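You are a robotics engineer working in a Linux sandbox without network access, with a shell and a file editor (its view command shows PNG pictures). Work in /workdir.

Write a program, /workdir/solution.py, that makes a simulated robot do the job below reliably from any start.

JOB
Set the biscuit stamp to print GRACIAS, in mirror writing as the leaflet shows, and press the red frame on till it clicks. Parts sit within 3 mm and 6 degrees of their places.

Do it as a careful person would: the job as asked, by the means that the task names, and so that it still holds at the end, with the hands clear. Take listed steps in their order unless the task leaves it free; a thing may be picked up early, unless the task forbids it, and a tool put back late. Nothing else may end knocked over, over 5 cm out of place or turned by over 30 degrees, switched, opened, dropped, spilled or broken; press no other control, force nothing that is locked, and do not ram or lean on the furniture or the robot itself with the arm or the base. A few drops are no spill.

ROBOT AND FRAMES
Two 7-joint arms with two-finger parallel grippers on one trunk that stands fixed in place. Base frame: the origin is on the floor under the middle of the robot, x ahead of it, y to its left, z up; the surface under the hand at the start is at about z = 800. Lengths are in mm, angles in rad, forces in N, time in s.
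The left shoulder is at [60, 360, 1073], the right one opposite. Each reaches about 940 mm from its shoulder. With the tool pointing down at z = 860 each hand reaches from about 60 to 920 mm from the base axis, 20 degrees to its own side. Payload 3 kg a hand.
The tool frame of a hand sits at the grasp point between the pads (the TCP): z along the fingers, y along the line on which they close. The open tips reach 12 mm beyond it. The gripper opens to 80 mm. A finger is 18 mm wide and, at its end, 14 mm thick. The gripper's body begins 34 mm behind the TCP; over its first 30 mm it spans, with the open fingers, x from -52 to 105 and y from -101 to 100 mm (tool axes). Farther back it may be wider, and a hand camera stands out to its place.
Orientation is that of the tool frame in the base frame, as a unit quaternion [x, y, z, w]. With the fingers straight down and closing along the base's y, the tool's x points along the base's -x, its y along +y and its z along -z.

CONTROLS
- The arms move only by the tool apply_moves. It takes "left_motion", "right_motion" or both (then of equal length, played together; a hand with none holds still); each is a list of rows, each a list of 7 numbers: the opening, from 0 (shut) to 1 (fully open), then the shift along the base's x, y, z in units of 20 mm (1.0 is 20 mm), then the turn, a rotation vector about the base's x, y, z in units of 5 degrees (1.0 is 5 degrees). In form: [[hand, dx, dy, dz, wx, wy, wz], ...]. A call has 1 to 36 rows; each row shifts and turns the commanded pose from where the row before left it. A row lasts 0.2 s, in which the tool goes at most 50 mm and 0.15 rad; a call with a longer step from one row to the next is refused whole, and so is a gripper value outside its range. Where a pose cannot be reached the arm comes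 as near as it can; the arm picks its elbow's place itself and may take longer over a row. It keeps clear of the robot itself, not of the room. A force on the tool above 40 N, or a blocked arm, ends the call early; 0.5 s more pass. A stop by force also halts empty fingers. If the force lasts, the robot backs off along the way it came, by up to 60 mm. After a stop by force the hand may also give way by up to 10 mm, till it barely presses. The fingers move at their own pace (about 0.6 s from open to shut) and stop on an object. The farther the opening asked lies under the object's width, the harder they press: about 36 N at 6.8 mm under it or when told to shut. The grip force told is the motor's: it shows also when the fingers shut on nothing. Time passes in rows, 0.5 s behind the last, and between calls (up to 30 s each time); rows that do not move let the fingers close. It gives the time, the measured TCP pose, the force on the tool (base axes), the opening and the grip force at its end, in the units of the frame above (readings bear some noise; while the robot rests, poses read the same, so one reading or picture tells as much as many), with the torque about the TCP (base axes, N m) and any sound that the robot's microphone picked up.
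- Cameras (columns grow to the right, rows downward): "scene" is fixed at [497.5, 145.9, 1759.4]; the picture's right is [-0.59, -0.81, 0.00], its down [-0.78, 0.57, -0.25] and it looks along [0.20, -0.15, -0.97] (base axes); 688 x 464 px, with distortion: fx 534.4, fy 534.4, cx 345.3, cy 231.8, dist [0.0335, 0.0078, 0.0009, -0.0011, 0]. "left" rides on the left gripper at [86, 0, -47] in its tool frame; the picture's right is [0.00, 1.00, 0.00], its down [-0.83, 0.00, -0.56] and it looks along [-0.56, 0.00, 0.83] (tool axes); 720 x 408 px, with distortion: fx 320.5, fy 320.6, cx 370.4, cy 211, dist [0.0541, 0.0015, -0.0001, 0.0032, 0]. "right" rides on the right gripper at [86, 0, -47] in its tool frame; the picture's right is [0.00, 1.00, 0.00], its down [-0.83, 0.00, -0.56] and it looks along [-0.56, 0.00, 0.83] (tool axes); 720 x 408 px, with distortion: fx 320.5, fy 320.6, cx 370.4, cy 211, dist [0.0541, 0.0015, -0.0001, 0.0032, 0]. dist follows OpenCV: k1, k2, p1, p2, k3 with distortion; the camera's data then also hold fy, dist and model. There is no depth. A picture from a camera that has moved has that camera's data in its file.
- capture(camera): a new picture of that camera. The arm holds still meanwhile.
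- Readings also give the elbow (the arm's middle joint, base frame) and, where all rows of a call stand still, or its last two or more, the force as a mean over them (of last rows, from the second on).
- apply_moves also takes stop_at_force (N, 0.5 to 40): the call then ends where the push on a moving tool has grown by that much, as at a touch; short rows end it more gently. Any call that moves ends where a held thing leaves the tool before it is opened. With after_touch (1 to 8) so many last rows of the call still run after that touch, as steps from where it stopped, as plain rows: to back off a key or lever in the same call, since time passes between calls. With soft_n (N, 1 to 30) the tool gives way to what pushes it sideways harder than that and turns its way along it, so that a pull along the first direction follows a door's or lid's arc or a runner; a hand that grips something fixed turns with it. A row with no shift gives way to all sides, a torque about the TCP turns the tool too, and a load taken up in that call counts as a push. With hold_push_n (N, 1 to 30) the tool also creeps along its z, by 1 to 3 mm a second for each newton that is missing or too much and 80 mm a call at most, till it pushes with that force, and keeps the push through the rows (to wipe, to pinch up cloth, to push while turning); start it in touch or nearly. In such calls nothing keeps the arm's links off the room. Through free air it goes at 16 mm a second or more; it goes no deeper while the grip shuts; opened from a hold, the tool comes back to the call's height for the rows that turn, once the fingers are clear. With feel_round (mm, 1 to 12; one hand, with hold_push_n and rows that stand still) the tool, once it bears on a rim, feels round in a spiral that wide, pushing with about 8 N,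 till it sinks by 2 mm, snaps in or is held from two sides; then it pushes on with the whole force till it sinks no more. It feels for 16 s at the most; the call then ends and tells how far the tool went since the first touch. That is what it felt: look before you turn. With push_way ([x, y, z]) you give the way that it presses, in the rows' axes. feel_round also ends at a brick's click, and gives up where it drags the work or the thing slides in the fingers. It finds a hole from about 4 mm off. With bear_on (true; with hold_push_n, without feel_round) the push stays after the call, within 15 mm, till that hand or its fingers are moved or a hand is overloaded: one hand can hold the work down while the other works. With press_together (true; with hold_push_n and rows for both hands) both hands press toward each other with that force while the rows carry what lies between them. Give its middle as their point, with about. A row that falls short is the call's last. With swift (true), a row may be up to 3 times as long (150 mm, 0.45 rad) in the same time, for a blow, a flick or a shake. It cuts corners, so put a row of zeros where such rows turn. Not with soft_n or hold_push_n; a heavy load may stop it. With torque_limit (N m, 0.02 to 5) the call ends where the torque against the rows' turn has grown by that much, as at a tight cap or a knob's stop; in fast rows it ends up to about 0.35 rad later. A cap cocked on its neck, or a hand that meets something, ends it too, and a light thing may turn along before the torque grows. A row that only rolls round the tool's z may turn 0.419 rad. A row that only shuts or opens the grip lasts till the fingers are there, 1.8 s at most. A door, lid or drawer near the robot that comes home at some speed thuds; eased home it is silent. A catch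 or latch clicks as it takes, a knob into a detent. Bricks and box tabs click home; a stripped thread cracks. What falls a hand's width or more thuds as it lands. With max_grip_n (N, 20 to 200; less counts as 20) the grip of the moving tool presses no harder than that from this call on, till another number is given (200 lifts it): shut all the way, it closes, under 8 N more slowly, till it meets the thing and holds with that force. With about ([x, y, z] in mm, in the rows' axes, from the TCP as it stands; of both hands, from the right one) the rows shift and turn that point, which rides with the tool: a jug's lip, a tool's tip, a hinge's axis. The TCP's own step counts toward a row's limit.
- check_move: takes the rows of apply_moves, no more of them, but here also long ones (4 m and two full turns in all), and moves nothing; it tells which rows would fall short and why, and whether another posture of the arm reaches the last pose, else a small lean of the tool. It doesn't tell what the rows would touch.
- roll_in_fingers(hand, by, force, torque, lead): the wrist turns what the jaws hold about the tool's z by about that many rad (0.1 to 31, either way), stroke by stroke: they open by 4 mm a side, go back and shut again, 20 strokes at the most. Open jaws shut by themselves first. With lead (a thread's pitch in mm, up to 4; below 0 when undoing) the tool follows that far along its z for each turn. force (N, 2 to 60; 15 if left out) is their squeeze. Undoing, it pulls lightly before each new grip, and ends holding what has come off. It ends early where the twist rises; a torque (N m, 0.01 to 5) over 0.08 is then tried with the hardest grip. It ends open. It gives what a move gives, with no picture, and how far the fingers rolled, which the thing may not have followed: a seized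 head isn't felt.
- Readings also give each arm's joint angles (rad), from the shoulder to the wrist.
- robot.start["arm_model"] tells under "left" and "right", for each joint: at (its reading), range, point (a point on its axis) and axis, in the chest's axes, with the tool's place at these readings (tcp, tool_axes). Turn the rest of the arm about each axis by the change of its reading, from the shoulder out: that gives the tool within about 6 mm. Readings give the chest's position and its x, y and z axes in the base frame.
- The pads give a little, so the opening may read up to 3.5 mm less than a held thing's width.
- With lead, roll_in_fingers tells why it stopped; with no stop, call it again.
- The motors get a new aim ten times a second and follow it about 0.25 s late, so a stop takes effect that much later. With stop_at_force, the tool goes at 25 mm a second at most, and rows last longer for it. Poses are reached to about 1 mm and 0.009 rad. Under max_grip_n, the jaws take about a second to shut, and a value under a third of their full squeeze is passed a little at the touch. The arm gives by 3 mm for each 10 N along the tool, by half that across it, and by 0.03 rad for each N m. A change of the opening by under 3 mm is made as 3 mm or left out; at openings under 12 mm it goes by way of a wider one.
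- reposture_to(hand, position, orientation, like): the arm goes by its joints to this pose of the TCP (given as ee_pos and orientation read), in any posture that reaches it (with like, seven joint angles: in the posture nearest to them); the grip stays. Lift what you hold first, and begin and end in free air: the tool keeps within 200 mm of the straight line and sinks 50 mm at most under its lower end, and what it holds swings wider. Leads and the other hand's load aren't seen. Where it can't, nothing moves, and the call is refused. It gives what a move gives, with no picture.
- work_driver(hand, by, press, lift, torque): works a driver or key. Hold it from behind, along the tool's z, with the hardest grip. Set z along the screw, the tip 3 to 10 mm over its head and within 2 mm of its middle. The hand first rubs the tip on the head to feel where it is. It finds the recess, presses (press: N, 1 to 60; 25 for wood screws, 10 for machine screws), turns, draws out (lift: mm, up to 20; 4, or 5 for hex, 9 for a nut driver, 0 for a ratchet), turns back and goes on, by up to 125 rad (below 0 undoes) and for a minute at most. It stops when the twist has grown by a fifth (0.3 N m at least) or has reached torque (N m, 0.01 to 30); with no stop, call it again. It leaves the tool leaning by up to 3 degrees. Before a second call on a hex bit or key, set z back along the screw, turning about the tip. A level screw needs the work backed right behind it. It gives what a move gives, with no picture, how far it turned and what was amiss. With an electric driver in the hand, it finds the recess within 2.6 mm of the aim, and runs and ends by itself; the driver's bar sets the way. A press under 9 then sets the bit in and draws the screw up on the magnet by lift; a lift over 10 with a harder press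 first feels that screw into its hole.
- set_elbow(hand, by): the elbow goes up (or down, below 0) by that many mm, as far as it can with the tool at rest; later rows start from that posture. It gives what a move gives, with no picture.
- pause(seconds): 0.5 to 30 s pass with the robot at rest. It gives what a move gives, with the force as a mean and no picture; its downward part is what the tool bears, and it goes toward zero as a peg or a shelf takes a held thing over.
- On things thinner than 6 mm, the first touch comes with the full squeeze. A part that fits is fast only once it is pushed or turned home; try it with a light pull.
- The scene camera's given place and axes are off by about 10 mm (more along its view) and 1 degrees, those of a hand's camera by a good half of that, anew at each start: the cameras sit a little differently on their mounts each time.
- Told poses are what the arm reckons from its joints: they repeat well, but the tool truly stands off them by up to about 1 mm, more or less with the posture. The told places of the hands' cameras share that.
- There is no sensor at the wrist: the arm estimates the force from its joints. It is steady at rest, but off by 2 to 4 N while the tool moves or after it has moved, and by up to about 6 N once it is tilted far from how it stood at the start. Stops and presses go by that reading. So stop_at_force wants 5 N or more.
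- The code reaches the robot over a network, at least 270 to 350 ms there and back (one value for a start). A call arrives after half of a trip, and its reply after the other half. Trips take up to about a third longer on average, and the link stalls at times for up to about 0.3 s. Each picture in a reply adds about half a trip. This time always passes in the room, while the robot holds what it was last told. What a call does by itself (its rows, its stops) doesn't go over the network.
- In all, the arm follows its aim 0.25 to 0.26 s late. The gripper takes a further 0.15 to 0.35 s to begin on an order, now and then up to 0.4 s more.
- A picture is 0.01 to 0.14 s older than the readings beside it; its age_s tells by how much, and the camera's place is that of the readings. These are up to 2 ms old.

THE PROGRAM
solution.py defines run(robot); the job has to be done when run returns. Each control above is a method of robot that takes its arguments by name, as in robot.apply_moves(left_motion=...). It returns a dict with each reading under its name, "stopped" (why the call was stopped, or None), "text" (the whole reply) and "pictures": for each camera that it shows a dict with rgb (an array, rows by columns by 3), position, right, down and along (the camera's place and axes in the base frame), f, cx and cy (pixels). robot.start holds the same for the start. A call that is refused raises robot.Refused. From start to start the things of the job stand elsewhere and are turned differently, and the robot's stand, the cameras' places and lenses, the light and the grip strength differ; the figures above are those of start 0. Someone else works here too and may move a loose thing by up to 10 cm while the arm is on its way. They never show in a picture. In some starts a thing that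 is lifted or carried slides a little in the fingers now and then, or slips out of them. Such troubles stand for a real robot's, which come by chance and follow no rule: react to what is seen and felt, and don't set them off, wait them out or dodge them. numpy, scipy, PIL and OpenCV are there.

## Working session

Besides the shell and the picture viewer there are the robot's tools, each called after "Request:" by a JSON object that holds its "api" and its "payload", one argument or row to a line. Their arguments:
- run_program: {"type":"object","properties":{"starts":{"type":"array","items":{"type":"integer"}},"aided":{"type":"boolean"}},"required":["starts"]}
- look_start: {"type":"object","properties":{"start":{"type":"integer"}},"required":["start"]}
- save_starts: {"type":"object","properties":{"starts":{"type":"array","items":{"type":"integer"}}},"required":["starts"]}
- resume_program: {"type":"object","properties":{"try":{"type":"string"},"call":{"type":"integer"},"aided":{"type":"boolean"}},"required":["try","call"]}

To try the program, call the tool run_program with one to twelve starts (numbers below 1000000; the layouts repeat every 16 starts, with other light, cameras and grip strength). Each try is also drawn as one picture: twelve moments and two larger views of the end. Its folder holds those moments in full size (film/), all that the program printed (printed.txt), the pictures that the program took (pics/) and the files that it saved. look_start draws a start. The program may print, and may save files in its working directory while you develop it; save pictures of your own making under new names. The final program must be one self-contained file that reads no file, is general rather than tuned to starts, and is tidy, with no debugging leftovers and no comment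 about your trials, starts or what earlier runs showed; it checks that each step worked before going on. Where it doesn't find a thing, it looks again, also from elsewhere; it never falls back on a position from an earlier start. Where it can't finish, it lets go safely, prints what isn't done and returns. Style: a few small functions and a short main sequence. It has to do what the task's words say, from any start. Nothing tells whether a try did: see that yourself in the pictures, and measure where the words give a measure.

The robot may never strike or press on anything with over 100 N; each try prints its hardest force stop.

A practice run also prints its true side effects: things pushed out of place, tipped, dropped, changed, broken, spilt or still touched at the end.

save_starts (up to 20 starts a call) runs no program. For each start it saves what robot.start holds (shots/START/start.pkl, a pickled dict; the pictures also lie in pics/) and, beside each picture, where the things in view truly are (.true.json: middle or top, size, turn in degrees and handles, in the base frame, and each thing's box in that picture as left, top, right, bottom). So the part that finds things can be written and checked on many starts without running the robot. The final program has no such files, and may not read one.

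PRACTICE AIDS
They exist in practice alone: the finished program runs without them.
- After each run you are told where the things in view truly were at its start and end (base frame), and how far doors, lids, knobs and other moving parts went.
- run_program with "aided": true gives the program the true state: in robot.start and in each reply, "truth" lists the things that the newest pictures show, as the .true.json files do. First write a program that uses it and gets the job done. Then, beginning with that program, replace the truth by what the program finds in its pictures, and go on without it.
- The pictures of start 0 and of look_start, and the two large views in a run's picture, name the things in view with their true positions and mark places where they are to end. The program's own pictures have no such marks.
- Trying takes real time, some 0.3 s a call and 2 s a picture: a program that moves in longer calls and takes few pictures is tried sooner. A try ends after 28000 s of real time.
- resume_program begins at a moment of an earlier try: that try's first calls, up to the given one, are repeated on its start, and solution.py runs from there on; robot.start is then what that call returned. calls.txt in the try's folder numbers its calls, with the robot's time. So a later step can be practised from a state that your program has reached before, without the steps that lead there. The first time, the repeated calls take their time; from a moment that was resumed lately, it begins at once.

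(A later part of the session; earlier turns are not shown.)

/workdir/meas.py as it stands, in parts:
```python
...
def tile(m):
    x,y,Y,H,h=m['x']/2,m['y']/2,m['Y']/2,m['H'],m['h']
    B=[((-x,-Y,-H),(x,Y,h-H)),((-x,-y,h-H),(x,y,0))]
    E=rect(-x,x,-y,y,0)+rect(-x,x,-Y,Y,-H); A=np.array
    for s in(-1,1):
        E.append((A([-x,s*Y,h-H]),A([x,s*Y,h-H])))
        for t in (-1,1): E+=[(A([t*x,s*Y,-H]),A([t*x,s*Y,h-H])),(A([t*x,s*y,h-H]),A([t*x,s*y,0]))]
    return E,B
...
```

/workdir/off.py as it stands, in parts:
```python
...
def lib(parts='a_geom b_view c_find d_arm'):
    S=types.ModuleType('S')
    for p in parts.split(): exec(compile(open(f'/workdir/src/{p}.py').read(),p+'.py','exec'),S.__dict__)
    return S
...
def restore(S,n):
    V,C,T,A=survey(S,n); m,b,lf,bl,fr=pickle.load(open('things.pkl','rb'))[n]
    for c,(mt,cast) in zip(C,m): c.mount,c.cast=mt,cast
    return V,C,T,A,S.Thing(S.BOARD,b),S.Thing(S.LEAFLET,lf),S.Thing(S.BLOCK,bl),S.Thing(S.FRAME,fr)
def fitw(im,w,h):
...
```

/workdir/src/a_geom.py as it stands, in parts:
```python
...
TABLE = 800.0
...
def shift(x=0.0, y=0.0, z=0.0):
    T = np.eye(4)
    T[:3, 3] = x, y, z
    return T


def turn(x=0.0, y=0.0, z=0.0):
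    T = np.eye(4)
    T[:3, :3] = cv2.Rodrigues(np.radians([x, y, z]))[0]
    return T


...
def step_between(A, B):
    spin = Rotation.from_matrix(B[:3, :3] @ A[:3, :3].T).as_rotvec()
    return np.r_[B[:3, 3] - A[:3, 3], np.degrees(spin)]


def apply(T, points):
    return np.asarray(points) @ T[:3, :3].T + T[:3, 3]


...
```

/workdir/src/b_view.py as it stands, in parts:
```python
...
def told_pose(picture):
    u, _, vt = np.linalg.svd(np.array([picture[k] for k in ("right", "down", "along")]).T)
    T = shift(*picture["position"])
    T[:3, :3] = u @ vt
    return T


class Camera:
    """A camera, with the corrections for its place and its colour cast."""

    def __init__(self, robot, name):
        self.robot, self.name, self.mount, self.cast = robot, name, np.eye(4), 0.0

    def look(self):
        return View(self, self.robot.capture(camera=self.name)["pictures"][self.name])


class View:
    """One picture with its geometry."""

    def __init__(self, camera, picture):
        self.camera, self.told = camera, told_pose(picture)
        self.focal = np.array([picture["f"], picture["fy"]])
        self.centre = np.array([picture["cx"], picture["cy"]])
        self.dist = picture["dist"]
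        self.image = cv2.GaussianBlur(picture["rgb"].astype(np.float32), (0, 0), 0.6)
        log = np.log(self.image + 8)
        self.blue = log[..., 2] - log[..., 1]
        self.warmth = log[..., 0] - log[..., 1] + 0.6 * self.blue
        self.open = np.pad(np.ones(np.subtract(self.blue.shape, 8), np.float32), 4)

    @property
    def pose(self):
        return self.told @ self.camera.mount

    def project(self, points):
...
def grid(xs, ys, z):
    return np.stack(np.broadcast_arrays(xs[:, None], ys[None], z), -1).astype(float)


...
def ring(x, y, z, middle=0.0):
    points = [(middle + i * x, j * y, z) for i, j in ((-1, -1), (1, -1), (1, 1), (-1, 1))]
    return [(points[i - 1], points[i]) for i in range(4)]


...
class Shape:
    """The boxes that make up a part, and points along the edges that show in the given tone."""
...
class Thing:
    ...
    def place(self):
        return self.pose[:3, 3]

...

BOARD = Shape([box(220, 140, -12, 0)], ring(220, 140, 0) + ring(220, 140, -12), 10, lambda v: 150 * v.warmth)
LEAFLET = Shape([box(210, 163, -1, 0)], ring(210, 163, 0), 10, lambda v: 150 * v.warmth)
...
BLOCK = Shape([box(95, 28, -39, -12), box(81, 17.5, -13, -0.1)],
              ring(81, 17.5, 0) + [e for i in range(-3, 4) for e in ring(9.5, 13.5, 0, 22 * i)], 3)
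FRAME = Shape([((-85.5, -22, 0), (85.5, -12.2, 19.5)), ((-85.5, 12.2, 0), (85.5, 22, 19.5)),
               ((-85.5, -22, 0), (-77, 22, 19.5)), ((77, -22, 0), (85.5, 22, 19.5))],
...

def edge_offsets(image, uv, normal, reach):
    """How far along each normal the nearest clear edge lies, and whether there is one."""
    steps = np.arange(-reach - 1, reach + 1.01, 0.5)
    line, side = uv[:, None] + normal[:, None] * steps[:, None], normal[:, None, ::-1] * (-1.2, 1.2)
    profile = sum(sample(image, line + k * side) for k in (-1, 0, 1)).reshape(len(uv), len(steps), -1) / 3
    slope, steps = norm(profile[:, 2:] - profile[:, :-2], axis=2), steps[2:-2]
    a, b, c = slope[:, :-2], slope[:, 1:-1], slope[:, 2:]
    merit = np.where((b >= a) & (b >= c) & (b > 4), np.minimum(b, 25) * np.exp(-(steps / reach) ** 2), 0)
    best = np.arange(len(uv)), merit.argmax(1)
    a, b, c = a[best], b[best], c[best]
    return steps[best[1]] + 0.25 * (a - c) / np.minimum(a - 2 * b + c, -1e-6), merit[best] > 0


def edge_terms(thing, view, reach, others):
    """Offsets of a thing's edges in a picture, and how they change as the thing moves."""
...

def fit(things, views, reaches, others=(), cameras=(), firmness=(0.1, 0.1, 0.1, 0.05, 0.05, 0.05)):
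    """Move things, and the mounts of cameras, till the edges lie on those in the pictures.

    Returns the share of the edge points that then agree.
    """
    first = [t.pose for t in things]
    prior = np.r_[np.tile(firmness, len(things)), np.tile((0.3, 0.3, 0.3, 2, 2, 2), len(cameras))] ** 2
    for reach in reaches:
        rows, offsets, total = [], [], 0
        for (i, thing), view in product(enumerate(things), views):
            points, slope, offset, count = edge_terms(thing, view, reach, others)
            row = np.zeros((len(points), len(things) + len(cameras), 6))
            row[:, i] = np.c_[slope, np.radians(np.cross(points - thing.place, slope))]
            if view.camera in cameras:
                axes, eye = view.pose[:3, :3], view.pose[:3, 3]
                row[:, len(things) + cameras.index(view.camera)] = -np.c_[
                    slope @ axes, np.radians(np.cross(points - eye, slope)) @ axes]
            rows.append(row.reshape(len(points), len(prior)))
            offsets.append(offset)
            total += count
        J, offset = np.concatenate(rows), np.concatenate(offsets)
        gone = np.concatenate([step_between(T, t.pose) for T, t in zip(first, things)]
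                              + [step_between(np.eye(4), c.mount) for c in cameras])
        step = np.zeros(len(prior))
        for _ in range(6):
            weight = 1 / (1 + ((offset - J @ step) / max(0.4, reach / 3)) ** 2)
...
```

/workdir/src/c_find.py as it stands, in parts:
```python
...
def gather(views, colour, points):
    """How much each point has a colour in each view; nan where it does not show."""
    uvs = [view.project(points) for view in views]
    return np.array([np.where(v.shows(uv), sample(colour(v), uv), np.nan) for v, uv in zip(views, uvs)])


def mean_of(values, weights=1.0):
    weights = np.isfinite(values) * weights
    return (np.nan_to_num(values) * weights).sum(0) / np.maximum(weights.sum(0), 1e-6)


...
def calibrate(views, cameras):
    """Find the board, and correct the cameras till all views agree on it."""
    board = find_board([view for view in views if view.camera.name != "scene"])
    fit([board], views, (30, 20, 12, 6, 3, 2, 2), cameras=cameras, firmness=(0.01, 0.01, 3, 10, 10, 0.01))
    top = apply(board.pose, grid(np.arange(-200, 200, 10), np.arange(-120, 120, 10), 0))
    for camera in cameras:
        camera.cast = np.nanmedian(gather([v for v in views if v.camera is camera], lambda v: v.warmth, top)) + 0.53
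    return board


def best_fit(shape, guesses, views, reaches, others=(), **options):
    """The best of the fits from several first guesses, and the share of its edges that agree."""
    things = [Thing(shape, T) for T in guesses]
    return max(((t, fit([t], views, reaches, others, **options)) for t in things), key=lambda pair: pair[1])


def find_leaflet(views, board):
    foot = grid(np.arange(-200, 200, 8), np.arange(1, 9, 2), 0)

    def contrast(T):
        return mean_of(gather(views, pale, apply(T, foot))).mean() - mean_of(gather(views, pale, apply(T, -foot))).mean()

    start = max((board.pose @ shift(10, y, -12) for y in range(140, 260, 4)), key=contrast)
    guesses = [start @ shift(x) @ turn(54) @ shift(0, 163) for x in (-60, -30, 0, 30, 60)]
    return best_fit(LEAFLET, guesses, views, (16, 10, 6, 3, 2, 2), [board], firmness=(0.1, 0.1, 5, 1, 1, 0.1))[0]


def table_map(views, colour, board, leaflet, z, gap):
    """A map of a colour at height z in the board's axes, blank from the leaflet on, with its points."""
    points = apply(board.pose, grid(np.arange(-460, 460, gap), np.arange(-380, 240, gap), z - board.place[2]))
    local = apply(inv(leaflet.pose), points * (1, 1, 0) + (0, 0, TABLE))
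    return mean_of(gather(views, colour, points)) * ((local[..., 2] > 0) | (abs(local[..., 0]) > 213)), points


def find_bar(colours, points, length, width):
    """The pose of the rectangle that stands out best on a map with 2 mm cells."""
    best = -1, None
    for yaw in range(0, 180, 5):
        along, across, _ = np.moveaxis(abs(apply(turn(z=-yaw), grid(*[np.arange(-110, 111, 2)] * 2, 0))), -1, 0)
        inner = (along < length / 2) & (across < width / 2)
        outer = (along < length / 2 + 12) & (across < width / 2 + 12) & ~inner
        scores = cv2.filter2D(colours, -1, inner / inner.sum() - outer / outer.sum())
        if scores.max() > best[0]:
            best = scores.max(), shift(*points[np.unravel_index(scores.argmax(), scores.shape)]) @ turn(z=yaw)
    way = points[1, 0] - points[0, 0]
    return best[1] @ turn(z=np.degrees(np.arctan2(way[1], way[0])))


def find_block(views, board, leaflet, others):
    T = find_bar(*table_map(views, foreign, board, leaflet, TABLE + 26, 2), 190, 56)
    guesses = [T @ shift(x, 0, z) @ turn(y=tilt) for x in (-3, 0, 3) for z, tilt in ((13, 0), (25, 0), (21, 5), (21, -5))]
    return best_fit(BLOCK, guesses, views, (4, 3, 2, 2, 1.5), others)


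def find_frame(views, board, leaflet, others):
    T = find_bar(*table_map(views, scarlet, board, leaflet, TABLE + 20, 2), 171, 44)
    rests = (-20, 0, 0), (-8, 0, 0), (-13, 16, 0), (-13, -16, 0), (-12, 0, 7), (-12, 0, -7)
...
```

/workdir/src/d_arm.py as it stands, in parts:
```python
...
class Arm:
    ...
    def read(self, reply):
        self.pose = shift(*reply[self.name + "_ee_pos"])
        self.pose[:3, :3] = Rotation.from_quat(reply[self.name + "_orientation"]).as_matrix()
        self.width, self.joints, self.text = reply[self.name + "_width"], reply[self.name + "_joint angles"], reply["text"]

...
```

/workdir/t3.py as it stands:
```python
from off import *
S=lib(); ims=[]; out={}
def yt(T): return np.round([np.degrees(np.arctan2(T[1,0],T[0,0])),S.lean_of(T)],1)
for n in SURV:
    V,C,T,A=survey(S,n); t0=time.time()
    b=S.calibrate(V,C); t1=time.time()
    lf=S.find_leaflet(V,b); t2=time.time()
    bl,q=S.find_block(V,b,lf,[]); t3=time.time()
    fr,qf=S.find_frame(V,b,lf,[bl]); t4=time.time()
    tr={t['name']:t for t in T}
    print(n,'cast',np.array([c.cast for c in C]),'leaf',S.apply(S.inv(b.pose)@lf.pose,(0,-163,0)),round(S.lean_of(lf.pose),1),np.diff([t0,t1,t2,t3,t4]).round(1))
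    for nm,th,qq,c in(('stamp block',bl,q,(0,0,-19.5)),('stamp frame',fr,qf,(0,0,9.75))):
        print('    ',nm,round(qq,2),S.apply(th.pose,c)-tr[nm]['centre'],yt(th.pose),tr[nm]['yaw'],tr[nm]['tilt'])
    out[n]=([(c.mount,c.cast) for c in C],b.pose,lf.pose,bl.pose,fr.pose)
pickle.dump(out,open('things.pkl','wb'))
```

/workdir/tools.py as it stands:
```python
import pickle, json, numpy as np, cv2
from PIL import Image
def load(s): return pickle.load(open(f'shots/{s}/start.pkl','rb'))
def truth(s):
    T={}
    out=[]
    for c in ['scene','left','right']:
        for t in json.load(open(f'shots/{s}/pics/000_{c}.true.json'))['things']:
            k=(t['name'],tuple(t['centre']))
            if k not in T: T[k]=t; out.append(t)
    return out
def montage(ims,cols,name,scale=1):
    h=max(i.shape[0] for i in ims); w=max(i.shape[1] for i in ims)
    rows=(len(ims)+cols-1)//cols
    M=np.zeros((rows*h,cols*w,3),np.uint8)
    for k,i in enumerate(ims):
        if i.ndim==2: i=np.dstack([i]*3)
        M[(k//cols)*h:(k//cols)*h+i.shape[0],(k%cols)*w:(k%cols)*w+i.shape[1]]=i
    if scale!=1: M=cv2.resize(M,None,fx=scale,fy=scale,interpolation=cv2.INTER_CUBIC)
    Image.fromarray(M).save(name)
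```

```bash
cd /workdir && python3 - <<'EOF'
p='/workdir/src/b_view.py'; s=open(p).read()
s=s.replace('''    """A camera, with the corrections for its place and its colour cast."""
''','''    """A camera, with the corrections for its place and its colour cast."""

    FIRMNESS = (0.3, 0.3, 0.3, 2, 2, 2)
''')
s=s.replace('''    """One picture with its geometry."""

    def __init__(self, camera, picture):
        self.camera, self.told = camera, told_pose(picture)
''','''    """One picture with its geometry."""

    FIRMNESS = (2, 2, 2, 12, 12, 12)

    def __init__(self, camera, picture):
        self.camera, self.told, self.mount = camera, told_pose(picture), np.eye(4)
''')
s=s.replace("return self.told @ self.camera.mount\n","return self.told @ self.camera.mount @ self.mount\n")
s=s.replace('''def fit(things, views, reaches, others=(), cameras=(), firmness=(0.1, 0.1, 0.1, 0.05, 0.05, 0.05)):
    """Move things, and the mounts of cameras, till the edges lie on those in the pictures.''','''def fit(things, views, reaches, others=(), cameras=(), firmness=(0.1, 0.1, 0.1, 0.05, 0.05, 0.05)):
    """Move things, and the mounts of these cameras or views, till the edges lie on those in the pictures.''')
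s=s.replace("np.tile((0.3, 0.3, 0.3, 2, 2, 2), len(cameras))] ** 2","np.ravel([c.FIRMNESS for c in cameras])] ** 2")
s=s.replace('''            if view.camera in cameras:
                axes, eye = view.pose[:3, :3], view.pose[:3, 3]
                row[:, len(things) + cameras.index(view.camera)] = -np.c_[
                    slope @ axes, np.radians(np.cross(points - eye, slope)) @ axes]
''','''            for j, camera in enumerate(cameras, len(things)):
                if camera in (view, view.camera):
                    axes, eye = view.pose[:3, :3], view.pose[:3, 3]
                    row[:, j] = -np.c_[slope @ axes, np.radians(np.cross(points - eye, slope)) @ axes]
''')
s=s.replace("ring(220, 140, 0) + ring(220, 140, -12), 10","ring(220, 140, -0.5) + ring(220, 140, -11), 10")
s=s.replace('''FRAME = Shape(''','''TRAY = Shape(BLOCK.boxes, ring(81, 17.5, 0), 3, lambda v: 150 * v.blue)
FRAME = Shape(''')
s+='''
'''
s=s.replace('''def edge_offsets(''','''FRAME_OUTLINE = Shape(FRAME.boxes, ring(85.5, 22, 0) + ring(85.5, 22, 19.5), 4, lambda v: 80 * v.warmth)


def edge_offsets(''').replace("3)\n\n\nFRAME_OUTLINE","3)\nFRAME_OUTLINE")
open(p,'w').write(s.rstrip()+'\n')
p='/workdir/src/c_find.py'; s=open(p).read()
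s=s[:s.index("def find_leaflet")]
s=s.replace('''    top = apply(board.pose, grid(''','''    fit([board], views, (3, 2, 2), cameras=views, firmness=(10, 10, 10, 30, 30, 30))
    top = apply(board.pose, grid(''')
s+='''def find_leaflet(views, board):
    """The leaflet, which leans back from a foot behind the board."""
    def standing(x, y):
        return board.pose @ shift(x, y, -9) @ turn(52.4) @ shift(0, 163)

    def contrast(T, inside, outside):
        return np.subtract(*(mean_of(gather(views, pale, apply(T, points))).mean() for points in (inside, outside)))

    foot, sides = grid(np.arange(-160, 160, 8), np.arange(2, 8, 2), 0), grid(np.array([-1, 1]), np.arange(-160, -60, 4), 0)
    y = max(range(140, 260, 3), key=lambda y: contrast(standing(0, y), foot - (0, 163, 0), -foot - (0, 163, 0)))
    x = max(range(-90, 90, 3), key=lambda x: contrast(standing(x, y), sides * (206, 1, 1), sides * (214, 1, 1)))
    leaflet = Thing(LEAFLET, standing(x, y))
    fit([leaflet], views, (5, 3, 2, 2), [board], firmness=(0.3, 0.3, 10, 10, 10, 0.3))
    return leaflet


def table_map(views, colour, board, leaflet, z, gap, width):
    """A map, in the board's axes, of the things of a colour at height z that are under this width."""
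    points = apply(board.pose, grid(np.arange(-480, 480, gap), np.arange(-400, 260, gap), z - board.place[2]))
    local = apply(inv(leaflet.pose), points)
    shown = gather(views, colour, points)
    blank = (local[..., 2] < 2) & (abs(local[..., 0]) < 212) | np.isnan(shown).all(0)
    colours = np.where(blank, 1, mean_of(shown)).astype(np.float32)
    return cv2.morphologyEx(colours, cv2.MORPH_TOPHAT, np.ones((width // gap, width // gap))) * ~blank, points


def find_bar(colours, points, length, width):
    """The pose of the rectangle that stands out best on a map with 2 mm cells."""
    best = -1, None
    for yaw in range(0, 180, 3):
        along, across, _ = np.moveaxis(abs(apply(turn(z=-yaw), grid(*[np.arange(-110, 111, 2)] * 2, 0))), -1, 0)
        inner = (along < length / 2) & (across < width / 2)
        outer = (along < length / 2 + 10) & (across < width / 2 + 10) & ~inner
        scores = cv2.filter2D(colours, -1, inner / inner.sum() - 0.7 * outer / outer.sum())
        if scores.max() > best[0]:
            best = scores.max(), shift(*points[np.unravel_index(scores.argmax(), scores.shape)]) @ turn(z=yaw)
    way = points[1, 0] - points[0, 0]
    return best[1] @ turn(z=np.degrees(np.arctan2(way[1], way[0])))


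def find_block(views, board, leaflet, others):
    T = find_bar(*table_map(views, pale, board, leaflet, TABLE + 42, 2, 80), 164, 38)
    guesses = [T @ shift(z=z) @ turn(y=tilt) for z, tilt in ((-3, 0), (9, 0), (6, 5), (6, -5))]
    block = Thing(BLOCK, best_fit(TRAY, guesses, views, (10, 6, 4, 3, 2), others)[0].pose)
    return block, fit([block], views, (2, 1.5, 1.5), others)


def find_frame(views, board, leaflet, others):
    T = find_bar(*table_map(views, scarlet, board, leaflet, TABLE + 20, 2, 80), 171, 44)
    rests = (-20, 0, 0), (-8, 0, 0), (-13, 16, 0), (-13, -16, 0), (-12, 0, 7), (-12, 0, -7)
    guesses = [T @ shift(z=z) @ turn(a, b) for z, a, b in rests]
    frame = Thing(FRAME, best_fit(FRAME_OUTLINE, guesses, views, (12, 8, 5, 3, 2), others)[0].pose)
    return frame, fit([frame], views, (2, 1.5, 1.5), others)
'''
open(p,'w').write(s)
EOF
sed -i 's/out\[n\]=(\[(c.mount,c.cast) for c in C\]/out[n]=([(c.mount,c.cast) for c in C]+[v.mount for v in V]/' t3.py
sed -i 's/^    return V,C,T,A,S.Thing(S.BOARD/    for v,mt in zip(V,m[3:]): v.mount=mt\n    return V,C,T,A,S.Thing(S.BOARD/' off.py
python3 t3.py
```

```text
0 cast [ 0.01  0.04 -0.03] leaf [-14.71 165.97  -9.4 ] 52.6 [0.4 2.1 0.6 0.7]
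     stamp block 0.81 [ 0.71  0.83 -0.81] [-88.6   0.1] -89.0 0
     stamp frame 0.46 [-2.47 -1.99 -1.35] [36.7 14.7] 37.0 17
3 cast [ 0.02  0.04 -0.02] leaf [-16.2  180.32  -9.27] 52.5 [0.4 2.4 0.8 0.8]
     stamp block 0.65 [-0.7  -0.44 -0.26] [-89.9   1. ] -90.0 0
     stamp frame 0.61 [-0.66 -1.64 -1.76] [88.2 18. ] 88.0 18
1 cast [0.05 0.04 0.03] leaf [ -8.77 168.49  -9.  ] 52.5 [0.3 2.5 0.7 0.8]
     stamp block 0.3 [-110.75  -90.7    -4.97] [-91.6   7.7] 90.0 0
     stamp frame 0.75 [-1.17  1.28 -1.34] [131.4   6.4] 131.0 6
4 cast [-0.02  0.09  0.02] leaf [ -7.04 167.38  -9.14] 52.6 [0.3 2.5 0.7 0.8]
     stamp block 0.56 [-0.14  0.91 -1.17] [-89.7   0.5] -90.0 0
     stamp frame 0.45 [ 0.64 -1.38 -3.14] [29.3  5.9] 29.0 0
5 cast [ 0.03  0.03 -0.03] leaf [ -8.44 168.46  -9.02] 52.5 [0.3 2.5 0.7 0.8]
     stamp block 0.76 [-0.1   1.67  0.89] [-89.5   0.7] -90.0 0
     stamp frame 0.71 [ 0.86 -0.46 -0.24] [-85.8   0.3] 94.0 0
6 cast [0.04 0.02 0.05] leaf [ -8.52 168.53  -9.2 ] 52.5 [0.4 2.6 0.7 0.8]
     stamp block 0.33 [-111.18  -77.44   -7.68] [-93.5   7. ] 90.0 0
     stamp frame 0.37 [-6.36 -1.22  5.4 ] [-90.   14.5] 87.0 0
7 cast [0.07 0.03 0.04] leaf [-16.5  171.21  -8.95] 52.5 [0.4 2.6 0.7 0.8]
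     stamp block 0.46 [-1.6  15.29 -2.57] [90.2  2.6] 90.0 0
     stamp frame 0.56 [ 0.14 -0.89 -1.39] [-166.7    5.9] 14.0 6
8 cast [ 0.01  0.03 -0.01] leaf [-11.59 167.91  -9.01] 52.5 [0.3 2.6 0.7 0.8]
     stamp block 0.64 [0.01 1.58 0.56] [-89.4   0.3] -90.0 0
     stamp frame 0.56 [-1.25 -1.33  1.76] [-64.6   7.3] -65.0 8
10 cast [ 0.02  0.04 -0.  ] leaf [-10.41 168.69  -8.45] 52.2 [0.4 2.6 0.7 0.8]
     stamp block 0.57 [ 0.1  -0.29 -0.44] [-17.5   5.6] 163.0 6
     stamp frame 0.64 [-1.4   1.06  0.11] [41.9  8.9] 43.0 9
11 cast [ 0.03  0.   -0.05] leaf [ -8.57 167.73  -9.14] 52.6 [0.3 2.4 0.6 0.8]
     stamp block 0.31 [-307.13  -93.79   -1.91] [-94.7   8. ] -82.0 0
     stamp frame 0.4 [-1.74  0.62  0.37] [89.7  3.6] 90.0 0
12 cast [ 0.01  0.04 -0.02] leaf [ -7.12 168.19  -8.97] 52.4 [0.4 2.3 0.6 0.7]
     stamp block 0.61 [-1.21  0.45  1.37] [-104.6    0.4] 76.0 0
     stamp frame 0.52 [-0.99 -0.38  1.68] [-148.9    5.8] 31.0 6
13 cast [0.07 0.05 0.01] leaf [ -9.18 167.37  -8.78] 52.3 [0.3 2.3 0.6 0.7]
     stamp block 0.54 [ 2.09  2.94 -2.98] [91.2  4.2] -90.0 0
     stamp frame 0.54 [-3.89  4.09 -3.65] [-92.4   1.5] -93.0 0
14 cast [-0.    0.02 -0.03] leaf [-13.25 169.52  -9.1 ] 52.5 [0.4 2.6 0.7 0.7]
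     stamp block 0.49 [0.16 2.01 0.85] [-78.3   1. ] 102.0 0
     stamp frame 0.44 [-1.2   1.67  2.89] [1.5 3.3] -178.0 12
```

```bash
cd /workdir && rm -f v/a.png && cat > t6.py <<'EOF'
from off import *
S=lib()
V,C,T,A,b,lf,bl,fr=restore(S,14)
ims=[]
for v in V:
    print(S.step_between(np.eye(4),v.mount)); v.mount=np.eye(4)
for v in V[1:5]+V[7:9]:
    im=np.dstack([(v.warmth*200+128).clip(0,255).astype(np.uint8)]*3)
    P,sl,off,n=S.edge_terms(b,v,3,[]); uv=v.project(P)
    for p,o in zip(uv,off): cv2.circle(im,tuple(np.round(p).astype(int)),2,(0,255,0) if abs(o)<.8 else (255,255,0) if abs(o)<1.6 else (255,0,0),-1)
    ims.append(im)
montage(ims,2,'v/a.png')
EOF
python3 t6.py
```

```text
[-0.02 -0.03  0.24 -0.   -0.    0.01]
[ 0.01  0.02  0.01 -0.    0.   -0.  ]
[ 0.01  0.03  0.01 -0.   -0.01  0.02]
[-0.01 -0.02 -0.01  0.01 -0.    0.  ]
[ 0. -0. -0. -0.  0. -0.]
[0. 0. 0. 0. 0. 0.]
[ 0.   -0.01 -0.    0.    0.   -0.  ]
[0. 0. 0. 0. 0. 0.]
[ 0.01  0.03 -0.02  0.01 -0.   -0.  ]
[-0.01  0.03  0.02 -0.   -0.    0.  ]
[0. 0. 0. 0. 0. 0.]
```

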